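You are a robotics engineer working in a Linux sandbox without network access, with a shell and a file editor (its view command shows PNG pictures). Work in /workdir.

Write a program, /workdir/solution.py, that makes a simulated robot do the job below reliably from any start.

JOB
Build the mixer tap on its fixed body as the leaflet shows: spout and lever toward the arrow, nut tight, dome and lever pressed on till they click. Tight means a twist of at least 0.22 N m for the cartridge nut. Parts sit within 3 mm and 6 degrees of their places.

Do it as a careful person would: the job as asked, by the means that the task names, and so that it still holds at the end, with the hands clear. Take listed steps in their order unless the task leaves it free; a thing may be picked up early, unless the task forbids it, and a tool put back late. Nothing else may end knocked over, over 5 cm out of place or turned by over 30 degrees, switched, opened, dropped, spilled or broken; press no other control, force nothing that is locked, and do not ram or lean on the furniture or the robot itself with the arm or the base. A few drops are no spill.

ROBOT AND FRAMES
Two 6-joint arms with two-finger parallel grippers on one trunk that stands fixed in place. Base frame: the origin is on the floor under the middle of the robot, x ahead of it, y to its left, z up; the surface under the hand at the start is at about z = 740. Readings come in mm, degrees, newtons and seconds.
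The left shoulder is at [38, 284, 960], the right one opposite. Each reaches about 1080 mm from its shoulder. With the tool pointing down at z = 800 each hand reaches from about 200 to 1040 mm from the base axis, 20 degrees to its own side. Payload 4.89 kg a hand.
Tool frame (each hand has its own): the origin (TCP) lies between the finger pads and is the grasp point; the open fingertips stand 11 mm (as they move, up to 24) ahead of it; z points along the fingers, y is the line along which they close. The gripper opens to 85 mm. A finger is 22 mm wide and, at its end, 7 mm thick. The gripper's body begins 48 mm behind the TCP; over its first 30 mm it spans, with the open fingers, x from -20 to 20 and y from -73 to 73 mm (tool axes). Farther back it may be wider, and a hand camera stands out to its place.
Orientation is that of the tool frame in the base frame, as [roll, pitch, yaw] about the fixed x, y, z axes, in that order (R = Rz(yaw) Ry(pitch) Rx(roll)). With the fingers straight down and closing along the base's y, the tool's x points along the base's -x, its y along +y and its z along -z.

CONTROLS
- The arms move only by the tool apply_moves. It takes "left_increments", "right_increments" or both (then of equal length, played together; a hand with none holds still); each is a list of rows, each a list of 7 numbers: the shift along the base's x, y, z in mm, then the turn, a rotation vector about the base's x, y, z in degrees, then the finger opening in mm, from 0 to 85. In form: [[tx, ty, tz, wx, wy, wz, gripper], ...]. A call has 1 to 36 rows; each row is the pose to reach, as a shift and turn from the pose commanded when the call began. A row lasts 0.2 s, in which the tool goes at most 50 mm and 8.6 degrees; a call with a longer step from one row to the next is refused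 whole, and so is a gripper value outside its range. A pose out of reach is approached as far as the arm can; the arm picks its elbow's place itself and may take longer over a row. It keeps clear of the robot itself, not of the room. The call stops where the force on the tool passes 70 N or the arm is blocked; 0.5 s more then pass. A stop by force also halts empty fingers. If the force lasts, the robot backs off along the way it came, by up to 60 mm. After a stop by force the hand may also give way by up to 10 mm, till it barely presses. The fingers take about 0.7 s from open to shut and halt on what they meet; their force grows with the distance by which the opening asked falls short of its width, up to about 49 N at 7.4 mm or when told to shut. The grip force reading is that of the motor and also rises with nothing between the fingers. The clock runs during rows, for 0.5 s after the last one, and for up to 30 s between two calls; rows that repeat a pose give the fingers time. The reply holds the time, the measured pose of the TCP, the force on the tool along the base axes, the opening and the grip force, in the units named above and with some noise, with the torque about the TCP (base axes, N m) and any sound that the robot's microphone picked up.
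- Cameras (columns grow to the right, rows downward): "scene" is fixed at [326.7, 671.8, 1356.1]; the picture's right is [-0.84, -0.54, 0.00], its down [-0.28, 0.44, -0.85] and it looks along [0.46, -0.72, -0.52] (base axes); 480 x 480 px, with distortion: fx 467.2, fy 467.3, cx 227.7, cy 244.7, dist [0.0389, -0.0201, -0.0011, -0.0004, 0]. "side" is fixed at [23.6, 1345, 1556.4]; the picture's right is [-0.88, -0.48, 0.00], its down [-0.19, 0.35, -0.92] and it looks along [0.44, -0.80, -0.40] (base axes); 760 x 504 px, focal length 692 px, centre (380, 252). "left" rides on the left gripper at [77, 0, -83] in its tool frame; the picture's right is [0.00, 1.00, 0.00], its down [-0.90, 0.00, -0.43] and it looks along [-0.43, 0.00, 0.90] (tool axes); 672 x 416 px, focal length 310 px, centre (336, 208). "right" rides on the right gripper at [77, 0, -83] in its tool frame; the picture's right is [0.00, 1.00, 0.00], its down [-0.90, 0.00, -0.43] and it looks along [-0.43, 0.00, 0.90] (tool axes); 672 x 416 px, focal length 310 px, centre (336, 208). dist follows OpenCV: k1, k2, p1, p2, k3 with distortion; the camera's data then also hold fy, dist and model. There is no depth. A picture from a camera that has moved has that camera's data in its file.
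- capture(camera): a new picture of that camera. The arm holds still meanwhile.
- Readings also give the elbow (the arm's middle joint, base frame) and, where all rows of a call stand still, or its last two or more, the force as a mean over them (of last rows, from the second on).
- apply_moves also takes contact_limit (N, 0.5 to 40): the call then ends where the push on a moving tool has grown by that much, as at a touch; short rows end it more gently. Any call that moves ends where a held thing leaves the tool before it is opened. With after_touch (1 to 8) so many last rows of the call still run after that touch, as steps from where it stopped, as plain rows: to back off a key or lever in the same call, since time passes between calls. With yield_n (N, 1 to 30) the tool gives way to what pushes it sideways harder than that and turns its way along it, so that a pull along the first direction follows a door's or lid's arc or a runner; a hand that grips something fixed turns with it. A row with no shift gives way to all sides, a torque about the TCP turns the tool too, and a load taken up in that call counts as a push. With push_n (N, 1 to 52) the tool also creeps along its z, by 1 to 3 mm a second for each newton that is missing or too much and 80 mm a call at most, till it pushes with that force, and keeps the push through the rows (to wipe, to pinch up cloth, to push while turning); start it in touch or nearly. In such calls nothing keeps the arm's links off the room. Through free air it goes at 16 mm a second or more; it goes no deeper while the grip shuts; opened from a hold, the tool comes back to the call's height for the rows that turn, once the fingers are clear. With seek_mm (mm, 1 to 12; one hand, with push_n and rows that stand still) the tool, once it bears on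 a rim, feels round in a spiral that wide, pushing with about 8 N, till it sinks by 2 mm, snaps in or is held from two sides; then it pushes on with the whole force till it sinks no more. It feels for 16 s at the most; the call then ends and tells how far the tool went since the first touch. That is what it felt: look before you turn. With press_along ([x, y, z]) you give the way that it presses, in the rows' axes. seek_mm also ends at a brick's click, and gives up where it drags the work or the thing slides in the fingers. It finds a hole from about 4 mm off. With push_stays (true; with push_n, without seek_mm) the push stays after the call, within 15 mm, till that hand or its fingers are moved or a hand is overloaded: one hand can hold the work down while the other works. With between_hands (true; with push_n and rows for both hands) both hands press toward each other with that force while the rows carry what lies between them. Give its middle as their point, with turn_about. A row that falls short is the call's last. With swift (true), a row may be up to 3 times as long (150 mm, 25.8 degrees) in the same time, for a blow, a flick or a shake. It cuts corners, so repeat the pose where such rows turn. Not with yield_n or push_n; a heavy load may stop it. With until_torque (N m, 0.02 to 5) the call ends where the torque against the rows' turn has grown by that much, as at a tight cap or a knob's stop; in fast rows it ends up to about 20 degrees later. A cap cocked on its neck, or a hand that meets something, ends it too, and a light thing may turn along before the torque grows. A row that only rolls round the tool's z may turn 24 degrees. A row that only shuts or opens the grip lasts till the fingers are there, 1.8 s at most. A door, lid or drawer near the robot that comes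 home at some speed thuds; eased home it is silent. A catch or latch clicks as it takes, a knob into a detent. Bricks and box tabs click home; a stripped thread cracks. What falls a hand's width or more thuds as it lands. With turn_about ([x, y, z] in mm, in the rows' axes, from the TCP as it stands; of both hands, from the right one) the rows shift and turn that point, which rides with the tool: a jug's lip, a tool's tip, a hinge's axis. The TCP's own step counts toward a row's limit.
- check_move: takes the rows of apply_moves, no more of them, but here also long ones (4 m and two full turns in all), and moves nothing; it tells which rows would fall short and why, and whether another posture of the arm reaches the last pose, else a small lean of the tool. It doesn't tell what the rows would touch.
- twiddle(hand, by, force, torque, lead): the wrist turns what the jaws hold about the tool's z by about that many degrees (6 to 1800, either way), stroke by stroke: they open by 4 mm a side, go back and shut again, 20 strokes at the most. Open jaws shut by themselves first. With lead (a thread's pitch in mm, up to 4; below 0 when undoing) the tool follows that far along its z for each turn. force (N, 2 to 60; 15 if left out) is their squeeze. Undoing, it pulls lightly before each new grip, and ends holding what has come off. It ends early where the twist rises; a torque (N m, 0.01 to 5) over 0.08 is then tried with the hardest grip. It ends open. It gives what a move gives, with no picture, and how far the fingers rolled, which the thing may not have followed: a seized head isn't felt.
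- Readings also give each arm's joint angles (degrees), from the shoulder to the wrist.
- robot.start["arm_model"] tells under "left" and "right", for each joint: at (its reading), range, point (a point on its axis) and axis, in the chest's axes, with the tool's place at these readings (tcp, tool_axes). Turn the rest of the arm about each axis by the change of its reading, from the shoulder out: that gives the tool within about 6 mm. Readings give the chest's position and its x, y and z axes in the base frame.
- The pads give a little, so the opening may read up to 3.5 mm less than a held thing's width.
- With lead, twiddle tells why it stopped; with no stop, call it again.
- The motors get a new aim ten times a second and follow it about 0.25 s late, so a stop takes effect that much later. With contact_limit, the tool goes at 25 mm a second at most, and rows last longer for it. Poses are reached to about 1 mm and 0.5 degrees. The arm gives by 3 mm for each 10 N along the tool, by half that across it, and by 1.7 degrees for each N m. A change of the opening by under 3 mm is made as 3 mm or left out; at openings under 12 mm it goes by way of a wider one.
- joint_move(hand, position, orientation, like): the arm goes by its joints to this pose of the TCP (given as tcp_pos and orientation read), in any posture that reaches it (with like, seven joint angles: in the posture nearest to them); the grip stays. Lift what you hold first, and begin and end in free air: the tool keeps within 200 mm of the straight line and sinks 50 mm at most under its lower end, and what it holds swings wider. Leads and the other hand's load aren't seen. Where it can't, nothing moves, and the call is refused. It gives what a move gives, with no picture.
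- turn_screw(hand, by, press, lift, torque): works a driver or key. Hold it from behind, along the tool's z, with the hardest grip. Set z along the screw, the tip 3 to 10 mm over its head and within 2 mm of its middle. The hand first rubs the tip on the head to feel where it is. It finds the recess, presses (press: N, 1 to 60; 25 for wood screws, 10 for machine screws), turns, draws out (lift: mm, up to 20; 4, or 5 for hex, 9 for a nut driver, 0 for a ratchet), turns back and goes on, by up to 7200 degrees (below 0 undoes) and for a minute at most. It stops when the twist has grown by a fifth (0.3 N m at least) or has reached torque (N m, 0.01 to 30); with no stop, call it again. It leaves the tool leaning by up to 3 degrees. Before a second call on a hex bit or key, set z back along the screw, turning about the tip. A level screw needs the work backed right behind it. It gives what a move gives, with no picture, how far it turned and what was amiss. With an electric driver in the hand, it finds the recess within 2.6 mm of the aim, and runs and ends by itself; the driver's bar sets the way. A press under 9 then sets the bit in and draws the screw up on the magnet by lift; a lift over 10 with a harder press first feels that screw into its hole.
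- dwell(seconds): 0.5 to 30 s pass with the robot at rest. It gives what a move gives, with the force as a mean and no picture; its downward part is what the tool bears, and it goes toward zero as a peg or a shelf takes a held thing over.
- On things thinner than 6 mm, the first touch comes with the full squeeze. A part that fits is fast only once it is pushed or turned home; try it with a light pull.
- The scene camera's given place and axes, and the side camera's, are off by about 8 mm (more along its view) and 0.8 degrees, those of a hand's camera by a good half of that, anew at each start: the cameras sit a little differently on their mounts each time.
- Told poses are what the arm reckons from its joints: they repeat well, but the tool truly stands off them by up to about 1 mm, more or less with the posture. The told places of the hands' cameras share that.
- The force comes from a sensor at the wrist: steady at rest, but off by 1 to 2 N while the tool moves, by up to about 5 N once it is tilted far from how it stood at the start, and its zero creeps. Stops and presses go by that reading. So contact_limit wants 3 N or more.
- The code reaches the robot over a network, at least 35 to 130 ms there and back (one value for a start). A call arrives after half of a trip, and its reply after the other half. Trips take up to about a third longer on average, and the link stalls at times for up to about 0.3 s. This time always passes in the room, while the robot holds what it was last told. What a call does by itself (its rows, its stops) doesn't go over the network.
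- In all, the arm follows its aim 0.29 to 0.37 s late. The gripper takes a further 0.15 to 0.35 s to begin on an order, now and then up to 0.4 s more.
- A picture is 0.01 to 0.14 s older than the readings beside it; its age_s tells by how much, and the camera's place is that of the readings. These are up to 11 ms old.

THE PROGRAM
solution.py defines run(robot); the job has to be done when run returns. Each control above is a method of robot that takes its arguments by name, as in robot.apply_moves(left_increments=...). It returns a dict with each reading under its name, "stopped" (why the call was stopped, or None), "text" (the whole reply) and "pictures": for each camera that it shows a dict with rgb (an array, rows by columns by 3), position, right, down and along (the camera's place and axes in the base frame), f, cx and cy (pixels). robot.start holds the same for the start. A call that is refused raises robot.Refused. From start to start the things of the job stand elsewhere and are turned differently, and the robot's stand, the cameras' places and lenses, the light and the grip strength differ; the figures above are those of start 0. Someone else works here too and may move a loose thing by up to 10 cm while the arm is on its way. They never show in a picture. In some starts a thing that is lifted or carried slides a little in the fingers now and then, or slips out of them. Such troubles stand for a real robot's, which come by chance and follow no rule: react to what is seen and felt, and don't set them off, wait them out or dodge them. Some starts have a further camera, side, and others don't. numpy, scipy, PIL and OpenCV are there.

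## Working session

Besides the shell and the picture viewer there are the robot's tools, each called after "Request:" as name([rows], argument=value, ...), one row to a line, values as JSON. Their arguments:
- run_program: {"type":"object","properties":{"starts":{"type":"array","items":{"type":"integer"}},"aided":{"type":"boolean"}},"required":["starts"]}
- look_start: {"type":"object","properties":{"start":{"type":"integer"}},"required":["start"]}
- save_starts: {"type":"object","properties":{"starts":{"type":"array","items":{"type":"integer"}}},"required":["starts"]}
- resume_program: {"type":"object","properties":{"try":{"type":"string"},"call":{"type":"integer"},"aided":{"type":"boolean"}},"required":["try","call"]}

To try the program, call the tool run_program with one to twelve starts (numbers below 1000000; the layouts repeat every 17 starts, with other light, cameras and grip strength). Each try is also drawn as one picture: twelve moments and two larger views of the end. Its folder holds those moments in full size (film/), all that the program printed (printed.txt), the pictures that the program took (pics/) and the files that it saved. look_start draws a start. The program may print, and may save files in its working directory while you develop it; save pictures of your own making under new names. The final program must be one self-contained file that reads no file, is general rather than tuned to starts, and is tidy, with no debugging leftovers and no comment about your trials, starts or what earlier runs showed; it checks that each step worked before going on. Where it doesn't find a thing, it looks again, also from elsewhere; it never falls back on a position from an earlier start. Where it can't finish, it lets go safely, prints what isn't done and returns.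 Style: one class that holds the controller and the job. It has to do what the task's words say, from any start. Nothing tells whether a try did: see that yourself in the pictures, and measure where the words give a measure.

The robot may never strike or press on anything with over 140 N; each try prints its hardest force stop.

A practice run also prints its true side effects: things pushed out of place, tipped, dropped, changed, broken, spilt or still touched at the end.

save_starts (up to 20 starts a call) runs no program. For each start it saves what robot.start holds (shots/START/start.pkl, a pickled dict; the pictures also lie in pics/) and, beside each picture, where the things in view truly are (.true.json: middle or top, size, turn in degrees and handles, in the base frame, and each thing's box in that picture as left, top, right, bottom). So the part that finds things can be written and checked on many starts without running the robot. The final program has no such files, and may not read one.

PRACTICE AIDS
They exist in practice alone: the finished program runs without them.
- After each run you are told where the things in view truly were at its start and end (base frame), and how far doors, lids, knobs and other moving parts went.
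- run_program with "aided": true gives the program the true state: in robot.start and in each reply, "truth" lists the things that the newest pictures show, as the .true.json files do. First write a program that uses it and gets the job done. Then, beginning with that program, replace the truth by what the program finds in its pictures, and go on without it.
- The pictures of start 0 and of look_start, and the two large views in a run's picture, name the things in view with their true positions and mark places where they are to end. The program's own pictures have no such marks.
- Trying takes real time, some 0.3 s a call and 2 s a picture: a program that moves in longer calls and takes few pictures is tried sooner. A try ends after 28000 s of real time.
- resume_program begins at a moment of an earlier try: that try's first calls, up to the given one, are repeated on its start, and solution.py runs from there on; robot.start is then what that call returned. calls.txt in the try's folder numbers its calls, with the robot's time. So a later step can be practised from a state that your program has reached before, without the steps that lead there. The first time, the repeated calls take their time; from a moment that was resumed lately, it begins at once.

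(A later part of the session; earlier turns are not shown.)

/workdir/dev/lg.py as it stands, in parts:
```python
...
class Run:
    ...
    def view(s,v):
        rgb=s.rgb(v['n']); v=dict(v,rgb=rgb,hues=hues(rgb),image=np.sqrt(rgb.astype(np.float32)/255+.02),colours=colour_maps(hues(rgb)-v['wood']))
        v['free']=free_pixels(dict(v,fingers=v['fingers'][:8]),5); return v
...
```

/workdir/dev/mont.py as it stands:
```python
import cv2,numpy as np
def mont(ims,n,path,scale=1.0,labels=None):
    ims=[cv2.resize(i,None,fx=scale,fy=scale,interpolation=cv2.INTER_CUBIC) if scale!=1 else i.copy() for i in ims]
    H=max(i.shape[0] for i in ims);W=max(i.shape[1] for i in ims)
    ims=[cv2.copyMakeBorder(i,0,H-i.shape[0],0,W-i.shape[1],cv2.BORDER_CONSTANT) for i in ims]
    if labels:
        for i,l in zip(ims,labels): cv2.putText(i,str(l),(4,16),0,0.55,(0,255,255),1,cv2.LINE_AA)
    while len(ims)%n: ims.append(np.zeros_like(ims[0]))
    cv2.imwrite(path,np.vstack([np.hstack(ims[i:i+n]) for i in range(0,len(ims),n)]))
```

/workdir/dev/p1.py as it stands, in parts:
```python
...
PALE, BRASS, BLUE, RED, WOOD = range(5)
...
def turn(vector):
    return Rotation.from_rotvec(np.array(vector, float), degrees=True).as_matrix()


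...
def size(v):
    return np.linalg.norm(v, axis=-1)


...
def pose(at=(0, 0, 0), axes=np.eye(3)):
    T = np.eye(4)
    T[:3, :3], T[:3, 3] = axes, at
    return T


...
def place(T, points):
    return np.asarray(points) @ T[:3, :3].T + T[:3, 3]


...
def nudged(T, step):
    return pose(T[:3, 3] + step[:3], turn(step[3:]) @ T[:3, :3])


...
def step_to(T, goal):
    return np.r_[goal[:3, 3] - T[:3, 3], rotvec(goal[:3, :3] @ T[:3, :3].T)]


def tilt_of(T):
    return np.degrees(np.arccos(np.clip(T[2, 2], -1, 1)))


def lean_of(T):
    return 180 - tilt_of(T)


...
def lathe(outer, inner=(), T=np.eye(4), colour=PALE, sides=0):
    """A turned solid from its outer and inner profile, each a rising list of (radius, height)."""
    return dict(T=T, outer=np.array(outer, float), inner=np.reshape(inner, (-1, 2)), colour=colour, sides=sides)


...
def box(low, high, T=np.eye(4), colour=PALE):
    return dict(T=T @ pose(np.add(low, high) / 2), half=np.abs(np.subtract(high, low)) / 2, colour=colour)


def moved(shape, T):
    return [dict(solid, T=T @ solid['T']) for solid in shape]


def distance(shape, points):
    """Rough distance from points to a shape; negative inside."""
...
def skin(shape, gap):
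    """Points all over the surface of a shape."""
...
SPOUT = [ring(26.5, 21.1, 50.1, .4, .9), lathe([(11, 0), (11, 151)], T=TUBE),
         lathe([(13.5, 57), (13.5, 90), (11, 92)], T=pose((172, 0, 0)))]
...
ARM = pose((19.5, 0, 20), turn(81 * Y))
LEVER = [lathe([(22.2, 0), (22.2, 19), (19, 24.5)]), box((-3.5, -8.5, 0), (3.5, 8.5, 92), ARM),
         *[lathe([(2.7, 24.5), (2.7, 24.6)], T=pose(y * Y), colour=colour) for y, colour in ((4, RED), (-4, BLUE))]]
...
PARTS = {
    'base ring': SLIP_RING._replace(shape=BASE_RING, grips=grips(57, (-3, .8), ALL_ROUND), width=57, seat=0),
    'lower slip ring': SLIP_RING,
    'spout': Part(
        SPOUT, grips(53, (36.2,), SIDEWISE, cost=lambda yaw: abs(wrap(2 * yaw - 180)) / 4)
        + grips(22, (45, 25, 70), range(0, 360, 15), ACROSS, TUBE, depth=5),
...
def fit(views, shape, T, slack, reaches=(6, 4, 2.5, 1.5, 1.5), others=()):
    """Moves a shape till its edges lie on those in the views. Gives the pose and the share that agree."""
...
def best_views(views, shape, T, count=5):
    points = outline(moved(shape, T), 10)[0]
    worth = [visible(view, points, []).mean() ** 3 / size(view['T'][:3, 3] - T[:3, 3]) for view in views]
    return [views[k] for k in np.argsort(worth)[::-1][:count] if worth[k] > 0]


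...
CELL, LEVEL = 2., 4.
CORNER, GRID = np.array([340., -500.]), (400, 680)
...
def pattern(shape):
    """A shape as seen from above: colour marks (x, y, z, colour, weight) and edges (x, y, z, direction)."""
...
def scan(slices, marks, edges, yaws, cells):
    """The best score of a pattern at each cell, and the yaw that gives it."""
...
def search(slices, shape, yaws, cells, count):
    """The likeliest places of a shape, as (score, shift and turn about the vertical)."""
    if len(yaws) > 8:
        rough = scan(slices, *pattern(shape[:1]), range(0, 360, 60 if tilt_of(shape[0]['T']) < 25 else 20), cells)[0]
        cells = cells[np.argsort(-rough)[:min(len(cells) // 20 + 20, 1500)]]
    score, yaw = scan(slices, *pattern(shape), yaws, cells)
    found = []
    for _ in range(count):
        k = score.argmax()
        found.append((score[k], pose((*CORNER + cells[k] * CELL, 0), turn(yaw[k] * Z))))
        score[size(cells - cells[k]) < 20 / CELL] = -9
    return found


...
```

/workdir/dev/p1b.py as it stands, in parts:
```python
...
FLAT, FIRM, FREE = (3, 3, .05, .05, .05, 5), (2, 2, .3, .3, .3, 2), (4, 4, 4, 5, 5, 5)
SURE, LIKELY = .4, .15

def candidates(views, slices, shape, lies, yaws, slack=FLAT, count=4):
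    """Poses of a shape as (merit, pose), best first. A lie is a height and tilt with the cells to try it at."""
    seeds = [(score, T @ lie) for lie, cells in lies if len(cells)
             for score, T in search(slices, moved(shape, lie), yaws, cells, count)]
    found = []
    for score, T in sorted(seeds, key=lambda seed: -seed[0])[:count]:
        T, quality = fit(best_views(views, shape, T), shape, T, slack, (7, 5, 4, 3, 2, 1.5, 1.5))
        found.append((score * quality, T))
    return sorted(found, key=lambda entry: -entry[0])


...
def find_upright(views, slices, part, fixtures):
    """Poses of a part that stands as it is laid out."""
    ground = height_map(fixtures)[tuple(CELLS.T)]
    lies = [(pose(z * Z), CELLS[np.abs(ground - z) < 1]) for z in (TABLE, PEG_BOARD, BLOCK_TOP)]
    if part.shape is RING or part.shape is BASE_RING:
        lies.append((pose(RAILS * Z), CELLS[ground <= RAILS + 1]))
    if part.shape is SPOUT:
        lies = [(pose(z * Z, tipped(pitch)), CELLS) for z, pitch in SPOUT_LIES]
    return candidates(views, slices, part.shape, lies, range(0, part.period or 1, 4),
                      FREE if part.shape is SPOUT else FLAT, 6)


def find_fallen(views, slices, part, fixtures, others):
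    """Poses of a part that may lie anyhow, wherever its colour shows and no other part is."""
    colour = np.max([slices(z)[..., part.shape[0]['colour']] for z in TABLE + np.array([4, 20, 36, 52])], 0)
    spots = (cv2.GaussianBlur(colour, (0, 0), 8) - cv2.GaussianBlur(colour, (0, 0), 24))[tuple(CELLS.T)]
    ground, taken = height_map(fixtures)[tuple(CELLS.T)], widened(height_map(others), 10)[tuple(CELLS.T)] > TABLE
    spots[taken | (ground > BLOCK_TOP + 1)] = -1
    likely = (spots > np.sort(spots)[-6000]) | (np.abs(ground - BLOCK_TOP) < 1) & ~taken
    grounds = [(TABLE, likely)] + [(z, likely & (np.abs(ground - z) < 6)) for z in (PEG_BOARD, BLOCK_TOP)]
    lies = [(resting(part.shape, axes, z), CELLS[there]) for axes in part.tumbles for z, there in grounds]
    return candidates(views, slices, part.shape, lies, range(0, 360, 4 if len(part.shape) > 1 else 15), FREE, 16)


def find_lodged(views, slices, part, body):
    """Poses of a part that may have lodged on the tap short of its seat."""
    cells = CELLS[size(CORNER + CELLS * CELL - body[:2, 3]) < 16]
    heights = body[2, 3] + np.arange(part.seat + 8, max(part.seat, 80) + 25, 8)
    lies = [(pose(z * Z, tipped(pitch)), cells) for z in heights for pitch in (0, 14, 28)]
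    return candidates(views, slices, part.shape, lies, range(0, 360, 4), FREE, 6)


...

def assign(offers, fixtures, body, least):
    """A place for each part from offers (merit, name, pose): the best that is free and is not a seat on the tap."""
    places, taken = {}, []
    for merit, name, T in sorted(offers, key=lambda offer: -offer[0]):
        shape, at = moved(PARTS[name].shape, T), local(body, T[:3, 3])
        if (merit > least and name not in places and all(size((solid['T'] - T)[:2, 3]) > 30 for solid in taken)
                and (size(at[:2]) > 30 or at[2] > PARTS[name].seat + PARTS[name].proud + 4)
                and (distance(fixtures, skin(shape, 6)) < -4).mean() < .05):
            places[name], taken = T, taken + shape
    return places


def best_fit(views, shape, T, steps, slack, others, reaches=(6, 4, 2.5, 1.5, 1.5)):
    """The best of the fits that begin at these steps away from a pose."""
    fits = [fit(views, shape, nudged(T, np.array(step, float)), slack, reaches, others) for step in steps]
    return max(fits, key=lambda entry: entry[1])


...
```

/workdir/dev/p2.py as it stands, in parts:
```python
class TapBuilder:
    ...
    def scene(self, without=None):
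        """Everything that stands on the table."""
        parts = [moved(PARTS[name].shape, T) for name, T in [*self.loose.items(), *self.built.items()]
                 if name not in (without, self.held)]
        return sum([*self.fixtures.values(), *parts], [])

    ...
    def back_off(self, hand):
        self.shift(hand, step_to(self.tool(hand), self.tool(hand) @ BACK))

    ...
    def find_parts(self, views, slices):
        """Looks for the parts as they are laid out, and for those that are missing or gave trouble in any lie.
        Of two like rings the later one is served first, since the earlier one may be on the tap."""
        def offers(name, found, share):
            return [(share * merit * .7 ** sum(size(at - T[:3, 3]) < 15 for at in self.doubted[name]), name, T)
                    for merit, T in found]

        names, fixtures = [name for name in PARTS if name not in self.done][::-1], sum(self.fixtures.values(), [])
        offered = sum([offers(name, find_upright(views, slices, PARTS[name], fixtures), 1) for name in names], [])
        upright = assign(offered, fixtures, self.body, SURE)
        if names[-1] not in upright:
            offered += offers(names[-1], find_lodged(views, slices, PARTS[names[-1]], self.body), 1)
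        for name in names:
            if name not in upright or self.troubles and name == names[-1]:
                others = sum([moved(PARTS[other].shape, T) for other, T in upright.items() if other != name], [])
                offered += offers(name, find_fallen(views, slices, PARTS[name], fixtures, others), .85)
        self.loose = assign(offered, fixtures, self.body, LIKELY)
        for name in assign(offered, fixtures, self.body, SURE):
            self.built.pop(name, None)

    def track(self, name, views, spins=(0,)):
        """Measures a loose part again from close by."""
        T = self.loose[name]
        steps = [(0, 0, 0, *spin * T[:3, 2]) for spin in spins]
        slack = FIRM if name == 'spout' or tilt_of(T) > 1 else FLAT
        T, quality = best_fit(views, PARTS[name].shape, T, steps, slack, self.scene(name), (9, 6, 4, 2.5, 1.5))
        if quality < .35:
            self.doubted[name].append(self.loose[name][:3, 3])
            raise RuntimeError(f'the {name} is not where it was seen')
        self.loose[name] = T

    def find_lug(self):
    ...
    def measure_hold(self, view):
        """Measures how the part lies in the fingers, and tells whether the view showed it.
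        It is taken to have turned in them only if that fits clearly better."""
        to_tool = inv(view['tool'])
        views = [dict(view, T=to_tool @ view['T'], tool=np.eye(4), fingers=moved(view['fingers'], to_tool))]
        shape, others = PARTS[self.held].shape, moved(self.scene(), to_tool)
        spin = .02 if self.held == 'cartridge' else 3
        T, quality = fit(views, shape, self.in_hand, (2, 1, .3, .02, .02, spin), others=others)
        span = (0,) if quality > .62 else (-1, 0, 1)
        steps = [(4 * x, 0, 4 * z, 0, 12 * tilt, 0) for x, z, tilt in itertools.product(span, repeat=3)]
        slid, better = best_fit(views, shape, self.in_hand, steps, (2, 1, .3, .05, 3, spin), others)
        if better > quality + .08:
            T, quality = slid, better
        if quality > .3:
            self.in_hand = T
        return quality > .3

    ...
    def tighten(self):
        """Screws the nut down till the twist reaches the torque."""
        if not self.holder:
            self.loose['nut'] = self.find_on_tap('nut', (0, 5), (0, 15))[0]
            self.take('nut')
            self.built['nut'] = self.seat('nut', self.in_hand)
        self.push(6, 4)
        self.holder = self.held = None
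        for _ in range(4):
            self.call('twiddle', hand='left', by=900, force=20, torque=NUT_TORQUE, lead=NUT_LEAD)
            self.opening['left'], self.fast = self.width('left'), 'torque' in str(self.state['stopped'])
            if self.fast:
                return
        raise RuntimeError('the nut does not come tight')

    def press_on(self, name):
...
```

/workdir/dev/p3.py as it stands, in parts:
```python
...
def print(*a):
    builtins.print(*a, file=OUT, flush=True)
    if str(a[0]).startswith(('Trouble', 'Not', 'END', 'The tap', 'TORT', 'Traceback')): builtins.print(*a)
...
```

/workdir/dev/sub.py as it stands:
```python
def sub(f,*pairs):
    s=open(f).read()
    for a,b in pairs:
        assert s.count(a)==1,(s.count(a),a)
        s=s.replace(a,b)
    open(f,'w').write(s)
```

View /tmp/a.png

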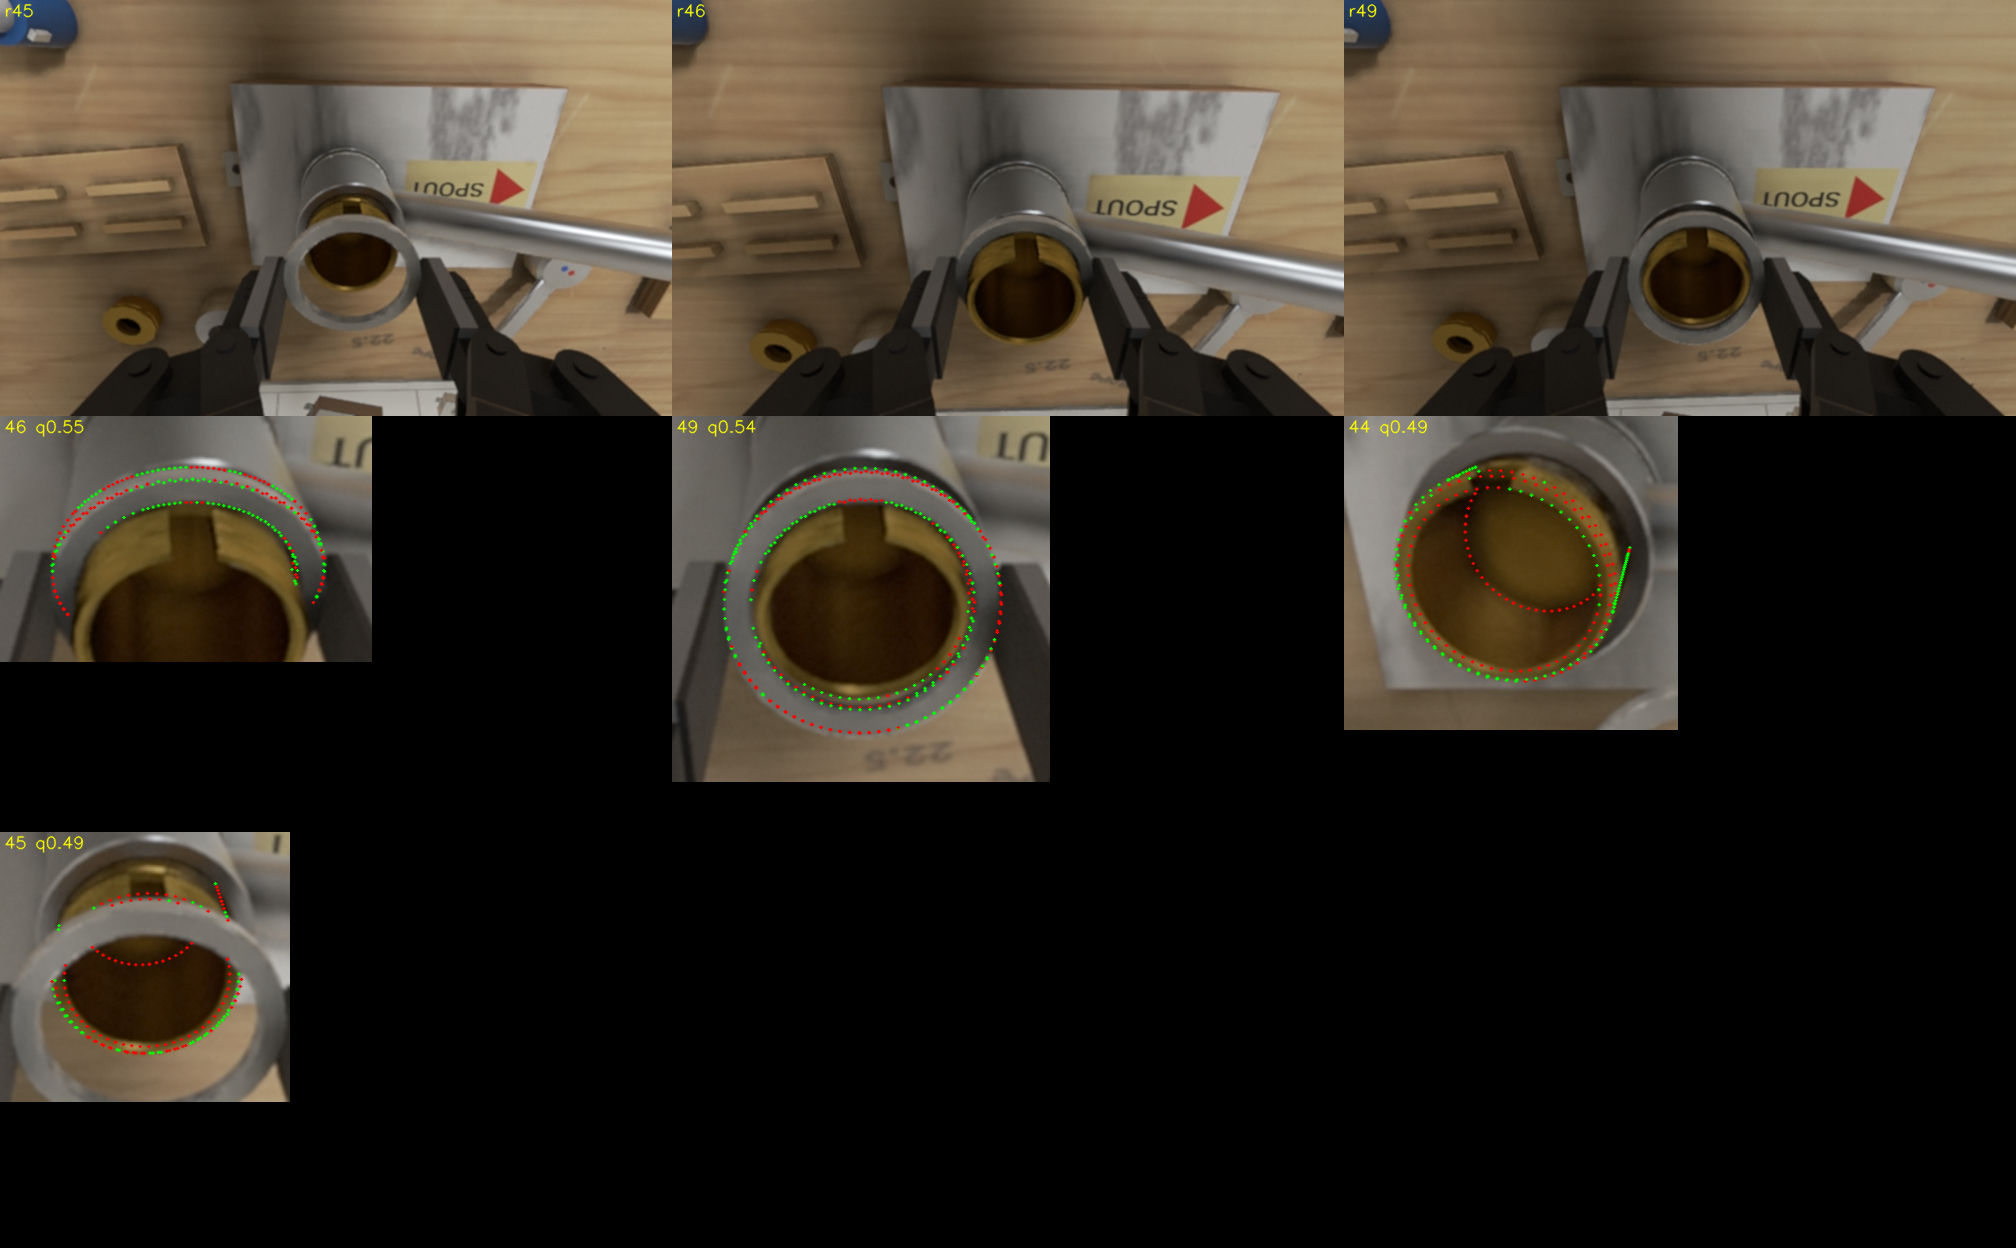

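```bash
cd /workdir/dev; cat > e1.py <<'E'
from sub import sub
sub('p2.py',
('''        """Measures how the part lies in the fingers, and tells whether the view showed it.
        It is taken to have turned in them only if that fits clearly better."""
''','''        """Measures how the part lies in the fingers, and tells whether the view showed it.
        The more it would have to have turned in them, the better that has to fit."""
'''),
('''        span = (0,) if quality > .62 else (-1, 0, 1)
        steps = [(4 * x, 0, 4 * z, 0, 12 * tilt, 0) for x, z, tilt in itertools.product(span, repeat=3)]
        slid, better = best_fit(views, shape, self.in_hand, steps, (2, 1, .3, .05, 3, spin), others)
        if better > quality + .08:
            T, quality = slid, better
''','''        bar = quality + .07
        for x, z, tilt in itertools.product((0,) if quality > .62 else (-1, 0, 1), repeat=3):
            start = nudged(self.in_hand, np.array([4 * x, 0, 4 * z, 0, 12 * tilt, 0]))
            slid, share = fit(views, shape, start, (2, 1, .3, .05, 3, spin), others=others)
            merit = share - .01 * abs(step_to(self.in_hand, slid)[4])
            if merit > bar:
                T, quality, bar = slid, share, merit
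'''),
('''            if self.fast:
                return
        raise RuntimeError(f'the {name} does not click')
''','''            if self.fast:
                return self.back_off('left')
        raise RuntimeError(f'the {name} does not click')
'''))
E
python e1.py; python lg.py 69 4 3 66:hold 68:hold 65:track
```

```text
(no output)
```

View /tmp/a.png

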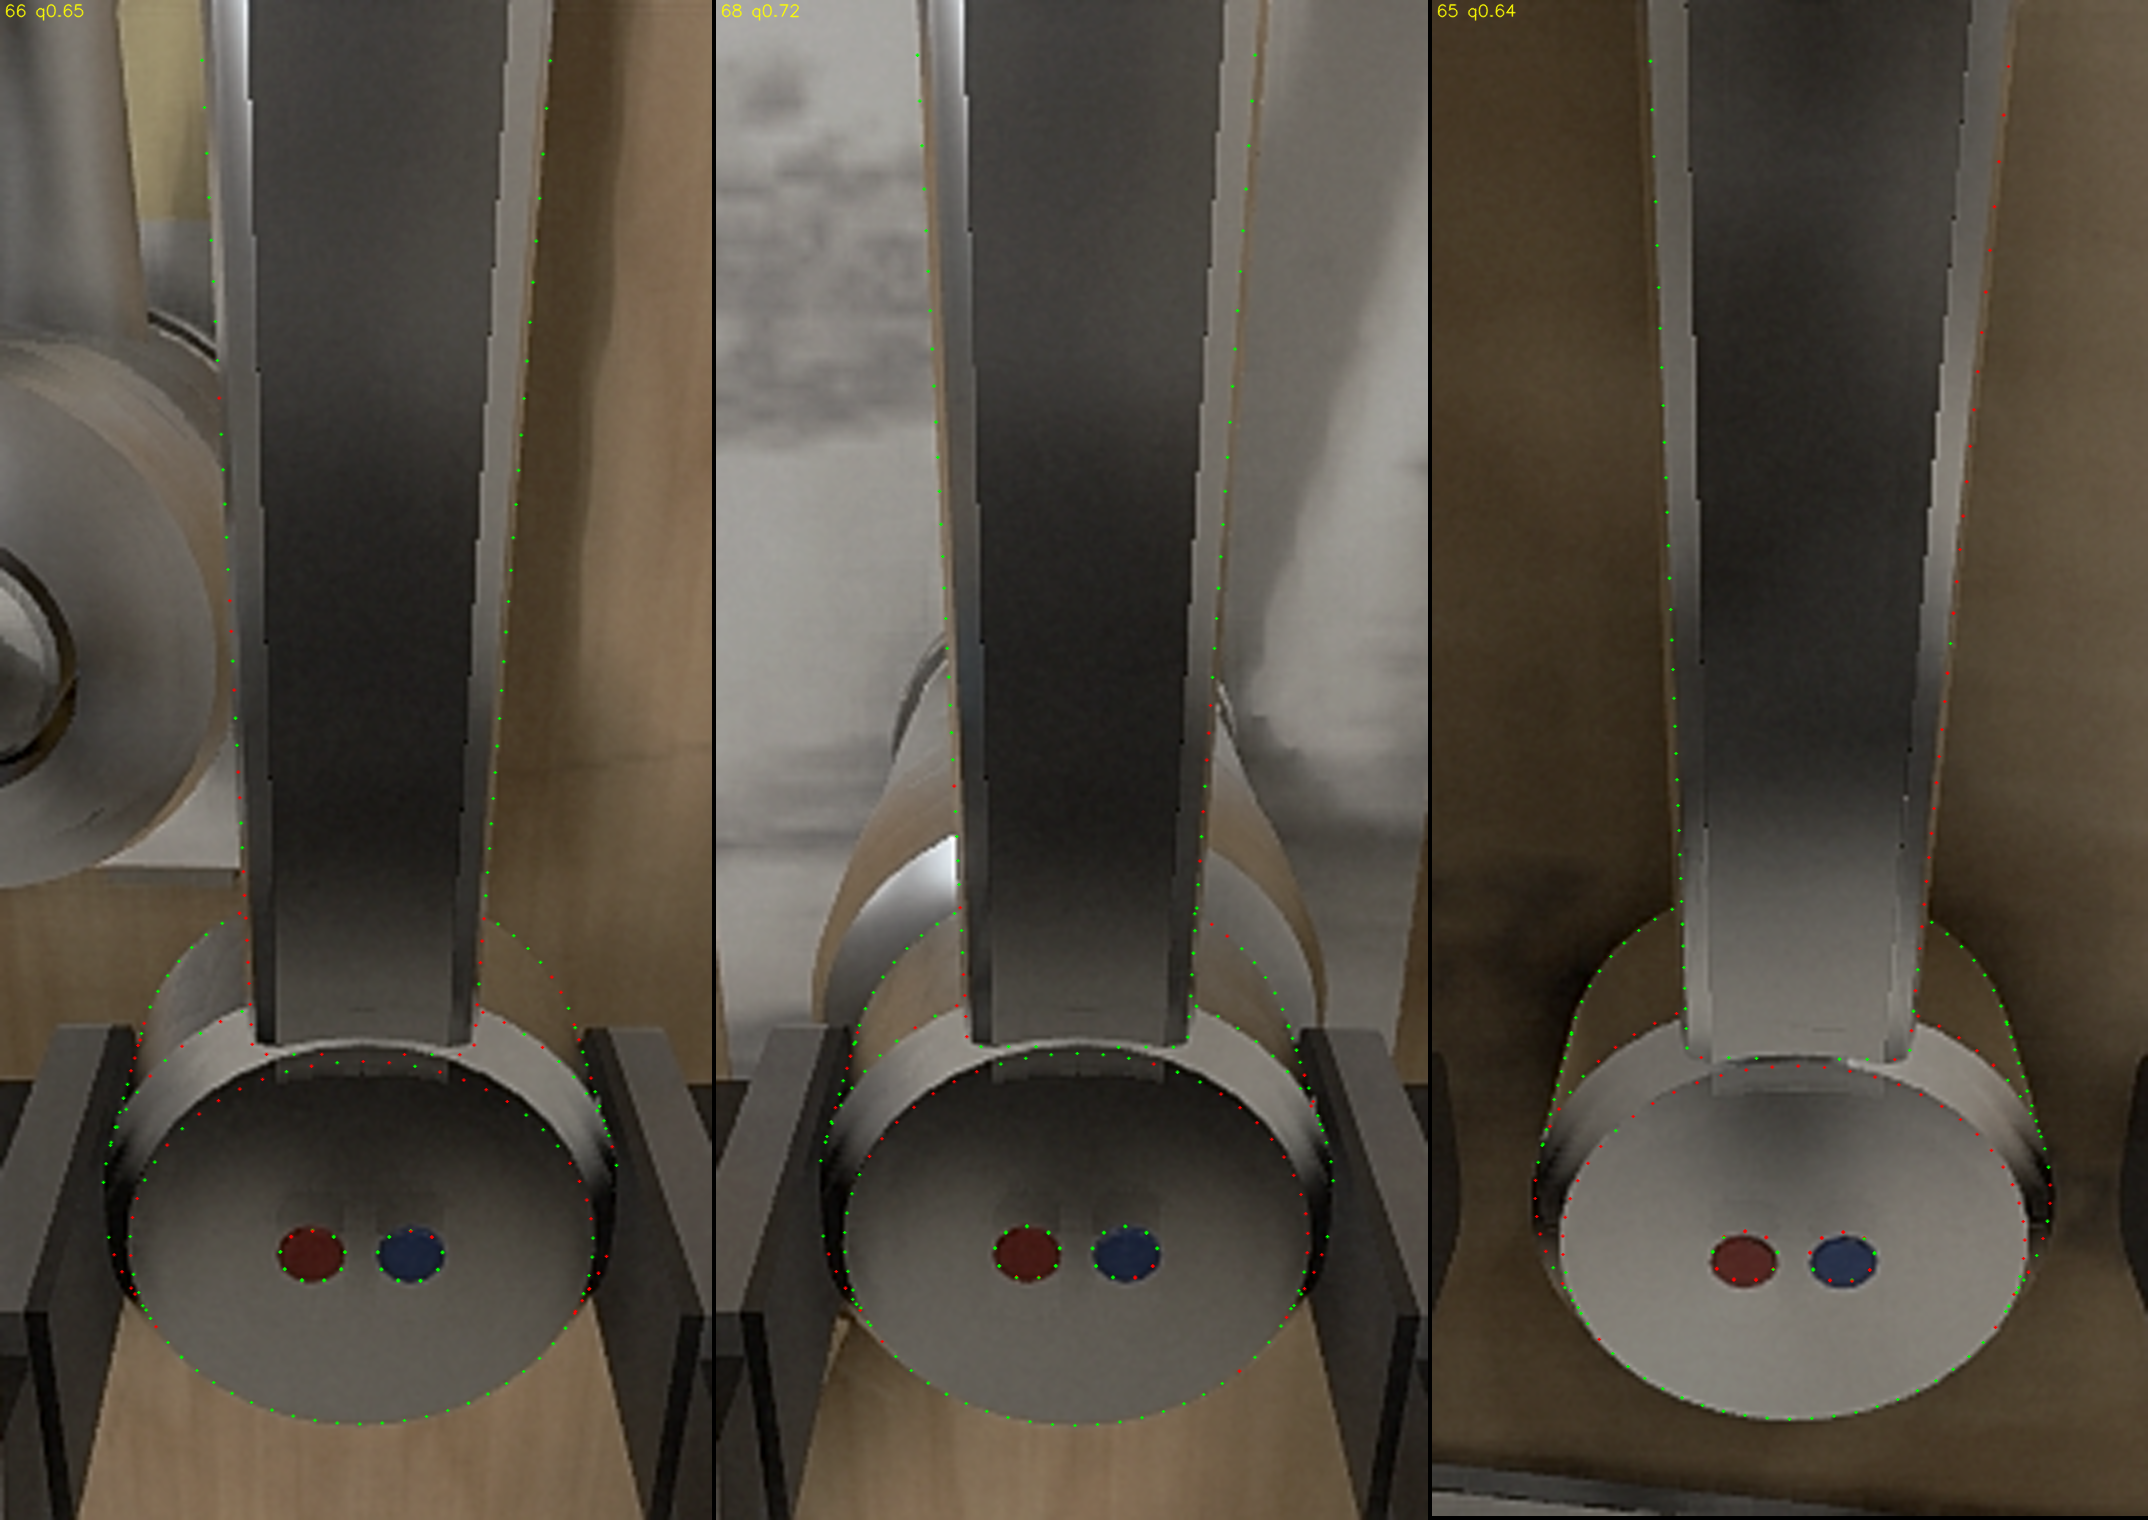

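```bash
cd /workdir/dev; cat > t_lv.py <<'E'
from lg import *
from multiprocessing import Pool
cv2.setNumThreads(1)
E=[]
for tag in ['67','68','69','63','61','77','65']:
    r=Run(tag); seen=set()
    for e in r.log:
        n=e['views'][-1]['n']
        if len(e['shape'])==4 and 'half' in e['shape'][1] and e['shape'][2]['colour']==RED and n not in seen and ('hold' in e['who'] or e['who']=='track') and e['q']>.45:
            if tilt_of(e['T0'])<.5 or lean_of(e['T0'])<.5:
                seen.add(n); E.append((e,[r.view(v) for v in e['views']]))
print(len(E))
def model(p):
    R,h1,r2,h2,w,ang,az=p
    return [lathe([(R, 0), (R, h1), (r2, h2)]), box((-3.5, -w, 0), (3.5, w, 92), pose((19.5,0,az),turn(ang*Y))),
         *[lathe([(2.7, h2), (2.7, h2+.1)], T=pose(y * Y), colour=colour) for y, colour in ((4, RED), (-4, BLUE))]]
def one(a):
    k,p=a; e,v=E[k]
    return fit(v,model(p),e['T'],(2,2,.3,.02,.02,3),(2.5,1.5,1.5),e['others'])[1]
if __name__=='__main__':
  with Pool(2) as pool:
    f=lambda p: np.mean(pool.map(one,[(k,p) for k in range(len(E))]))
    p=np.array([22.2,19,19,24.5,8.5,81,20]); best=f(p); print(best)
    for s in (.4,.2):
        for i in [2,1,3,0,4,5,6]*2:
            for d in (s,-s):
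                while True:
                    q=p.copy(); q[i]+=d; v=f(q)
                    if v>best+.001: p,best=q,v
                    else: break
        print(p,best,flush=True)
E
time python t_lv.py
```

```text
41
0.6559904154702232
[22.2 19.8 19.  24.5  8.5 80.6 20. ] 0.6709117116589121
[22.2 20.2 19.2 24.5  8.3 80.8 20. ] 0.6796815950758136
real	1m46.433s
user	3m12.555s
sys	0m0.718s
```

```bash
cd /workdir/dev; cat > e1.py <<'E'
from sub import sub
sub('p1.py',
("LEVER = [lathe([(22.2, 0), (22.2, 19), (19, 24.5)]), box((-3.5, -8.5, 0), (3.5, 8.5, 92), ARM),",
 "LEVER = [lathe([(22.2, 0), (22.2, 20), (19.2, 24.5)]), box((-3.5, -8.4, 0), (3.5, 8.4, 92), ARM),"),
('''    """The likeliest places of a shape, as (score, shift and turn about the vertical)."""
''','''    """The likeliest places of a shape, facing one way and the other, as (score, shift and turn about the vertical)."""
'''),
('''    score, yaw = scan(slices, *pattern(shape), yaws, cells)
    found = []
    for _ in range(count):
        k = score.argmax()
        found.append((score[k], pose((*CORNER + cells[k] * CELL, 0), turn(yaw[k] * Z))))
        score[size(cells - cells[k]) < 20 / CELL] = -9
    return found
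''','''    found, (marks, edges) = [], pattern(shape)
    for half in np.array_split(yaws, min(len(yaws), 2)):
        score, yaw = scan(slices, marks, edges, half, cells)
        for _ in range(count):
            k = score.argmax()
            found.append((score[k], pose((*CORNER + cells[k] * CELL, 0), turn(yaw[k] * Z))))
            score[size(cells - cells[k]) < 20 / CELL] = -9
    return [entry for entry in found if entry[0] > 0]
'''))
sub('p1b.py',
('''def candidates(views, slices, shape, lies, yaws, slack=FLAT, count=4):
    """Poses of a shape as (merit, pose), best first. A lie is a height and tilt with the cells to try it at."""
    seeds = [(score, T @ lie) for lie, cells in lies if len(cells)
             for score, T in search(slices, moved(shape, lie), yaws, cells, count)]
    found = []
    for score, T in sorted(seeds, key=lambda seed: -seed[0])[:count]:
        T, quality = fit(best_views(views, shape, T), shape, T, slack, (7, 5, 4, 3, 2, 1.5, 1.5))
        found.append((score * quality, T))
    return sorted(found, key=lambda entry: -entry[0])
''','''def sunk(points, solids):
    return (distance(solids, points) < -4).mean() > .05


def candidates(views, slices, shape, lies, yaws, slack=FLAT, count=4, each=4, fixtures=()):
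    """Poses of a shape as (merit, pose), best first. A lie is a height and tilt with the cells to try it at.
    So many of the likeliest are fitted, only a few at each place and none that would be sunk in a fixture."""
    seeds = [(score, spot, lie) for lie, cells in lies if len(cells)
             for score, spot in search(slices, moved(shape, lie), yaws, cells, min(count, 16))]
    found, spots, points = [], np.zeros((0, 3)), skin(shape, 8)
    for score, spot, lie in sorted(seeds, key=lambda seed: -seed[0]):
        T = spot @ lie
        if len(found) < count and (size(spots - spot[:3, 3]) < 30).sum() < each and not sunk(place(T, points), fixtures):
            T, quality = fit(best_views(views, shape, T), shape, T, slack, (7, 5, 4, 3, 2, 1.5, 1.5))
            found, spots = found + [(score * quality, T)], np.vstack([spots, spot[:3, 3]])
    return sorted(found, key=lambda entry: -entry[0])
'''),
('''                      FREE if part.shape is SPOUT else FLAT, 6)
''','''                      FREE if part.shape is SPOUT else FLAT, 9, 5 if part.shape is SPOUT else 3)
'''),
('''    return candidates(views, slices, part.shape, lies, range(0, 360, 4 if len(part.shape) > 1 else 15), FREE, 16)
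''','''    yaws = range(0, 360, 4 if len(part.shape) > 1 else 15)
    return candidates(views, slices, part.shape, lies, yaws, FREE, 72, 14, fixtures)
'''),
("range(0, 360, 4), FREE, 6)","range(0, 360, 4), FREE, 8, 8)"),
('''def assign(offers, fixtures, body, least):''','''def assign(offers, solids, body, least):'''),
('''                and (distance(fixtures, skin(shape, 6)) < -4).mean() < .05):
''','''                and not sunk(skin(shape, 6), solids)):
'''))
sub('p2.py',
('''        offered = sum([offers(name, find_upright(views, slices, PARTS[name], fixtures), 1) for name in names], [])
        upright = assign(offered, fixtures, self.body, SURE)
''','''        solids = sum([moved(PARTS[name].shape, self.built[name]) for name in self.done], fixtures)
        offered = sum([offers(name, find_upright(views, slices, PARTS[name], fixtures), 1) for name in names], [])
        upright = assign(offered, solids, self.body, SURE)
'''),
('''        self.loose = assign(offered, fixtures, self.body, LIKELY)
        for name in assign(offered, fixtures, self.body, SURE):
''','''        self.loose = assign(offered, solids, self.body, LIKELY)
        for name in assign(offered, solids, self.body, SURE):
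'''),
('''        """Measures a loose part again from close by."""
        T = self.loose[name]
        steps = [(0, 0, 0, *spin * T[:3, 2]) for spin in spins]
        slack = FIRM if name == 'spout' or tilt_of(T) > 1 else FLAT
        T, quality = best_fit(views, PARTS[name].shape, T, steps, slack, self.scene(name), (9, 6, 4, 2.5, 1.5))
        if quality < .35:
            self.doubted[name].append(self.loose[name][:3, 3])
            raise RuntimeError(f'the {name} is not where it was seen')
        self.loose[name] = T
''','''        """Measures a loose part again from close by, where it was or else a little way off."""
        last = self.loose[name]
        slack = FIRM if name == 'spout' or tilt_of(last) > 1 else FLAT
        for span, least in (((0,), .35), ((-12, -6, 0, 6, 12), .45)):
            steps = [(x, y, 0, *spin * last[:3, 2]) for x, y, spin in itertools.product(span, span, spins)]
            T, quality = best_fit(views, PARTS[name].shape, last, steps, slack, self.scene(name), (9, 6, 4, 2.5, 1.5))
            if quality > least:
                self.loose[name] = T
                return
        self.doubted[name].append(last[:3, 3])
        raise RuntimeError(f'the {name} is not where it was seen')
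'''))
E
python e1.py; cat t_parts.py; grep -H -B4 "fallen" ../runs/0{19,2}*/log.txt | grep -E "map_table|fallen" | cut -c1-190 | head -70
```

```text
from t_plan import *
import t_map
def P(T): return f"({T[0,3]:.0f},{T[1,3]:.0f},{T[2,3]:.0f}|t{tilt_of(T):.0f} y{heading(T[:3,0]):.0f})"
_ff=find_fallen
import t_plan
def ff(views,slices,part,*a):
    print('   fallen search', [n for n in PARTS if PARTS[n] is part]); return _ff(views,slices,part,*a)
t_plan.find_fallen=ff
for s in map(int,sys.argv[1:]):
    b=setup(s); true=b.loose; b.loose={}; del b.fixtures['rest']
    views,truth=t_map.load(s); t0=time.time(); slices=functools.cache(functools.partial(level_slice,views))
    b.find_parts(views,slices); o=[]
    for n in PARTS:
        if n not in b.loose: o.append(n+' MISSING'); continue
        d=min([step_to(true[m],b.loose[n]) for m in PARTS if PARTS[m].shape is PARTS[n].shape],key=lambda d:size(d[:3]))
        o.append(f"{n[:3]} {size(d[:3]):.1f}"+(f"/{size(d[3:]):.0f}" if n in('spout','lever') else ''))
    print(s,*o,f'{time.time()-t0:.0f}s',flush=True)
../runs/022_start60/log.txt:   fallen ['cartridge'] 0.69(762.6,370.8,756.7|t89.9 y165.6) 0.25(763.7,372.5,754.8|t75.8 y170.3) 0.18(740.1,392.5,767.8|t103.4 y94.7)
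../runs/023_start65/log.txt-map_table () [278] t=564 cpu=108
../runs/023_start65/log.txt:   fallen ['nut'] 0.46(884.0,781.3,756.7|t43.4 y180.0) 0.37(886.0,792.2,768.4|t136.6 y-0.0) 0.29(907.1,784.6,764.2|t90.2 y-123.1)
../runs/023_start65/log.txt-map_table () [427] t=996 cpu=159
../runs/023_start65/log.txt:   fallen ['lever'] 0.76(692.9,274.2,765.0|t175.6 y99.2) 0.50(692.2,273.2,764.8|t170.6 y100.4) 0.48(697.6,274.3,764.1|t155.1 y94.2)
../runs/023_start65/log.txt-map_table () [480] t=1143 cpu=246
../runs/023_start65/log.txt:   fallen ['lever'] 0.85(692.6,274.0,765.1|t175.7 y99.8) 0.54(693.0,273.2,764.9|t170.5 y99.0) 0.50(698.0,274.1,764.1|t157.1 y95.1)
../runs/023_start65/log.txt-map_table () [531] t=1280 cpu=332
../runs/023_start65/log.txt:   fallen ['lever'] 0.84(693.0,274.1,765.1|t175.8 y99.2) 0.67(692.9,273.8,765.4|t174.6 y99.9) 0.58(692.9,273.3,765.1|t171.9 y99.8)
../runs/023_start65/log.txt-map_table () [582] t=1416 cpu=418
../runs/023_start65/log.txt:   fallen ['lever'] 0.83(692.4,274.0,765.1|t175.3 y99.7) 0.58(692.7,273.3,765.0|t171.6 y99.5) 0.49(698.1,274.5,763.6|t153.5 y94.1)
../runs/023_start65/log.txt-map_table () [633] t=1553 cpu=501
../runs/023_start65/log.txt:   fallen ['lever'] 0.86(692.9,273.9,765.0|t174.9 y100.0) 0.56(693.0,273.3,764.9|t171.8 y99.4) 0.51(695.7,273.9,764.7|t163.2 y95.8)
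../runs/023_start65/log.txt-map_table () [684] t=1690 cpu=585
../runs/023_start65/log.txt:   fallen ['lever'] 0.85(693.0,274.0,765.0|t175.7 y99.3) 0.51(692.8,273.0,764.8|t169.9 y100.4) 0.49(694.8,272.2,769.6|t176.4 y100.8)
../runs/023_start77/log.txt:   fallen ['cartridge'] 0.52(570.5,157.6,740.3|t0.5 y70.9) 0.40(570.9,157.8,740.7|t0.2 y-60.6) 0.15(575.2,175.3,743.9|t21.4 y-8.2)
../runs/023_start77/log.txt-map_table () [327] t=701 cpu=147
../runs/023_start77/log.txt:   fallen ['nut'] 1.17(665.5,-268.8,740.1|t1.5 y-10.3) 0.92(665.3,-268.6,740.2|t2.4 y53.2) 0.67(665.5,-269.1,755.7|t179.1 y-161.1)
../runs/023_start77/log.txt-map_table () [417] t=922 cpu=201
../runs/023_start77/log.txt:   fallen ['nut'] 0.21(878.3,91.8,760.2|t60.9 y82.4) 0.19(889.9,75.5,764.1|t119.0 y-104.7) 0.16(891.3,75.2,762.1|t116.3 y-102.7)
../runs/023_start77/log.txt-map_table () [536] t=1302 cpu=251
../runs/023_start77/log.txt:   fallen ['lever'] 0.77(536.4,282.6,740.6|t1.8 y58.7) 0.64(536.3,282.4,740.6|t1.1 y58.8) 0.56(527.8,278.3,772.0|t153.2 y62.0)
../runs/024_start59/log.txt:   fallen ['spout'] 0.24(732.4,292.5,794.0|t169.3 y135.4) 0.22(990.9,35.8,765.4|t82.3 y76.9) 0.20(927.9,44.0,780.3|t90.8 y95.1)
../runs/024_start59/log.txt:   fallen ['cartridge'] 0.62(544.8,98.6,756.6|t81.9 y-92.0) 0.52(544.5,98.5,755.8|t81.3 y-92.0) 0.41(544.4,98.4,755.6|t80.8 y-92.0)
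../runs/024_start59/log.txt-map_table () [498] t=1234 cpu=286
../runs/024_start59/log.txt:   fallen ['lever'] 0.59(582.2,264.8,761.6|t90.2 y88.3) 0.51(582.2,264.8,761.5|t90.2 y88.3) 0.42(992.5,41.2,770.5|t133.7 y77.0)
../runs/024_start59/log.txt-map_table () [565] t=1409 cpu=365
../runs/024_start59/log.txt:   fallen ['lever'] 0.54(636.8,227.6,760.2|t86.6 y36.8) 0.47(993.4,38.6,768.1|t132.8 y81.6) 0.40(987.8,200.3,773.4|t131.2 y77.1)
../runs/024_start59/log.txt-map_table () [618] t=1552 cpu=433
../runs/024_start59/log.txt:   fallen ['lever'] 0.57(637.1,227.1,761.1|t89.5 y35.6) 0.48(637.0,227.0,761.1|t89.3 y35.5) 0.42(983.0,46.4,782.7|t160.6 y-76.7)
../runs/024_start59/log.txt-map_table () [662] t=1645 cpu=510
../runs/024_start59/log.txt:   fallen ['lever'] 0.56(637.0,227.2,760.5|t88.8 y36.9) 0.44(979.6,45.5,782.4|t158.5 y-73.9) 0.43(989.7,-18.7,772.9|t134.0 y78.5)
../runs/024_start59/log.txt-map_table () [704] t=1762 cpu=550
../runs/024_start59/log.txt:   fallen ['lever'] 0.59(637.3,227.2,761.0|t89.3 y36.6) 0.49(637.1,227.0,761.0|t89.1 y35.8) 0.43(991.9,12.3,771.3|t135.1 y75.7)
../runs/024_start59/log.txt-map_table () [746] t=1879 cpu=592
../runs/024_start59/log.txt:   fallen ['lever'] 0.58(637.0,227.1,760.9|t89.4 y36.4) 0.43(636.7,227.0,760.9|t89.1 y34.4) 0.40(982.5,45.8,783.1|t160.4 y-76.1)
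../runs/024_start61/log.txt:   fallen ['spout'] 0.60(587.8,92.1,750.8|t25.6 y99.3) 0.49(587.9,92.0,750.5|t25.3 y99.2) 0.31(591.3,97.1,744.5|t16.5 y97.0)
../runs/024_start61/log.txt:   fallen ['cartridge'] 0.58(640.3,18.7,756.8|t89.9 y-132.5) 0.42(641.8,17.5,756.8|t90.2 y-132.5) 0.35(640.8,18.5,755.0|t81.5 y-132.7)
../runs/024_start61/log.txt-map_table () [462] t=1110 cpu=263
../runs/024_start61/log.txt:   fallen ['lever'] 0.54(527.5,288.2,760.8|t90.9 y66.7) 0.44(528.1,288.3,760.9|t89.0 y65.3) 0.39(922.0,258.8,766.9|t121.3 y80.7)
../runs/024_start61/log.txt-map_table () [538] t=1304 cpu=333
../runs/024_start61/log.txt:   fallen ['lever'] 0.80(480.8,221.2,740.3|t0.1 y105.3) 0.70(480.9,221.2,740.4|t0.6 y105.4) 0.66(480.8,221.3,740.3|t0.4 y105.1)
../runs/024_start61/log.txt-map_table () [585] t=1428 cpu=409
../runs/024_start61/log.txt:   fallen ['lever'] 0.72(517.9,172.7,740.0|t1.7 y101.1) 0.59(518.1,172.5,740.2|t1.8 y101.4) 0.47(517.2,173.8,740.1|t5.7 y101.4)
../runs/025_start62/log.txt:   fallen ['base ring'] 1.03(552.7,153.6,739.9|t0.3 y-105.0) 0.64(552.7,153.6,740.0|t0.3 y-165.0) 0.44(725.8,-193.5,750.1|t12.4 y-15.5)
../runs/025_start62/log.txt:   fallen ['spout'] 0.19(765.0,134.0,902.9|t167.9 y104.3) 0.17(709.5,214.8,760.6|t83.4 y-77.4) 0.17(1030.6,-107.9,785.4|t120.0 y100.2)
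../runs/025_start62/log.txt:   fallen ['spout'] 0.22(970.6,785.0,829.5|t97.2 y51.4) 0.17(1010.9,-88.9,765.0|t83.1 y77.1) 0.16(1027.7,-117.9,765.4|t87.4 y86.7)
../runs/025_start62/log.txt:   fallen ['spout'] 0.36(972.3,792.3,831.6|t96.7 y51.0) 0.16(1015.0,-103.9,766.7|t89.3 y81.5) 0.16(1016.9,-123.7,766.4|t90.1 y82.0)
../runs/025_start62/log.txt:   fallen ['spout'] 0.17(1025.0,-118.4,766.1|t84.8 y82.3) 0.16(967.0,-116.5,779.9|t94.6 y103.9) 0.16(1024.1,-110.5,778.3|t106.8 y104.0)
../runs/025_start62/log.txt:   fallen ['spout'] 0.20(762.3,134.9,906.7|t166.7 y102.1) 0.18(737.2,98.1,767.3|t86.1 y2.0) 0.17(1028.0,-120.3,764.2|t88.1 y88.0)
../runs/025_start62/log.txt:   fallen ['spout'] 0.18(1018.8,-122.2,764.5|t93.1 y83.2) 0.16(745.4,53.0,768.3|t89.3 y148.5) 0.16(1017.7,-104.0,765.0|t89.7 y83.9)
../runs/026_start63/log.txt:   fallen ['spout'] 0.46(707.9,271.9,806.0|t90.6 y140.5) 0.24(946.9,14.3,767.0|t94.0 y-4.7) 0.21(944.7,67.3,767.1|t89.1 y3.1)
../runs/026_start63/log.txt:   fallen ['upper slip ring'] 0.39(943.8,112.5,766.8|t77.5 y-84.7) 0.37(910.9,371.1,760.4|t60.7 y92.3) 0.37(924.5,74.8,769.0|t55.7 y91.7)
../runs/026_start63/log.txt:   fallen ['upper slip ring'] 1.20(498.1,258.6,740.7|t3.9 y-0.0) 0.86(498.1,258.6,740.7|t3.6 y59.7) 0.46(497.9,258.6,743.4|t11.1 y90.3)
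../runs/026_start63/log.txt:   fallen ['cartridge'] 0.62(580.3,-73.2,740.3|t0.9 y118.5) 0.44(580.2,-73.8,740.5|t1.2 y147.6) 0.20(578.7,-55.6,745.3|t26.7 y-3.7)
../runs/026_start63/log.txt:   fallen ['cartridge'] 0.64(580.4,-74.1,740.6|t0.9 y115.2) 0.46(580.5,-73.8,740.9|t0.9 y-4.0) 0.17(583.2,-48.7,749.2|t31.7 y-8.5)
../runs/026_start63/log.txt-map_table () [591] t=1358 cpu=376
../runs/026_start63/log.txt:   fallen ['nut'] 1.00(523.6,149.9,740.1|t1.1 y-105.2) 0.73(524.0,150.0,740.4|t1.6 y-75.2) 0.54(524.0,149.6,755.4|t176.9 y-44.3)
../runs/026_start63/log.txt-map_table () [645] t=1490 cpu=408
../runs/026_start63/log.txt:   fallen ['nut'] 1.10(519.9,146.5,740.3|t0.6 y-44.0) 0.77(519.6,146.8,740.3|t1.9 y45.5) 0.63(519.9,146.5,756.0|t178.5 y-43.6)
../runs/026_start63/log.txt-map_table () [737] t=1800 cpu=445
../runs/026_start63/log.txt:   fallen ['dome'] 0.31(955.2,41.3,760.2|t88.7 y-4.9) 0.30(711.9,323.6,764.7|t57.2 y75.3) 0.30(709.6,320.7,773.2|t105.4 y90.1)
../runs/026_start63/log.txt-map_table () [815] t=1982 cpu=493
../runs/026_start63/log.txt:   fallen ['lever'] 0.74(612.1,267.6,802.9|t163.7 y-146.9) 0.63(612.2,267.5,802.7|t163.9 y-146.8) 0.62(611.5,268.7,803.2|t160.1 y-148.3)
../runs/026_start63/log.txt-map_table () [930] t=2257 cpu=590
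../runs/026_start63/log.txt:   fallen ['lever'] 0.76(475.5,290.7,740.6|t2.3 y-104.7) 0.67(476.2,290.7,741.1|t3.7 y-104.6) 0.56(470.1,289.6,772.7|t156.7 y-107.1)
../runs/027_start66/log.txt-map_table () [288] t=749 cpu=119
../runs/027_start66/log.txt:   fallen ['dome'] 0.55(766.0,93.5,774.7|t158.5 y-77.0) 0.34(764.8,92.7,747.0|t14.0 y-104.8) 0.34(758.6,94.0,753.8|t25.6 y89.1)
../runs/027_start66/log.txt-map_table () [355] t=918 cpu=166
../runs/027_start66/log.txt:   fallen ['dome'] 0.21(811.4,320.3,768.9|t85.5 y93.7) 0.20(810.3,321.6,769.2|t68.1 y78.9) 0.20(994.9,149.2,776.5|t104.0 y-87.5)grep: ../runs/019*/log.txt: No such file or directory
```

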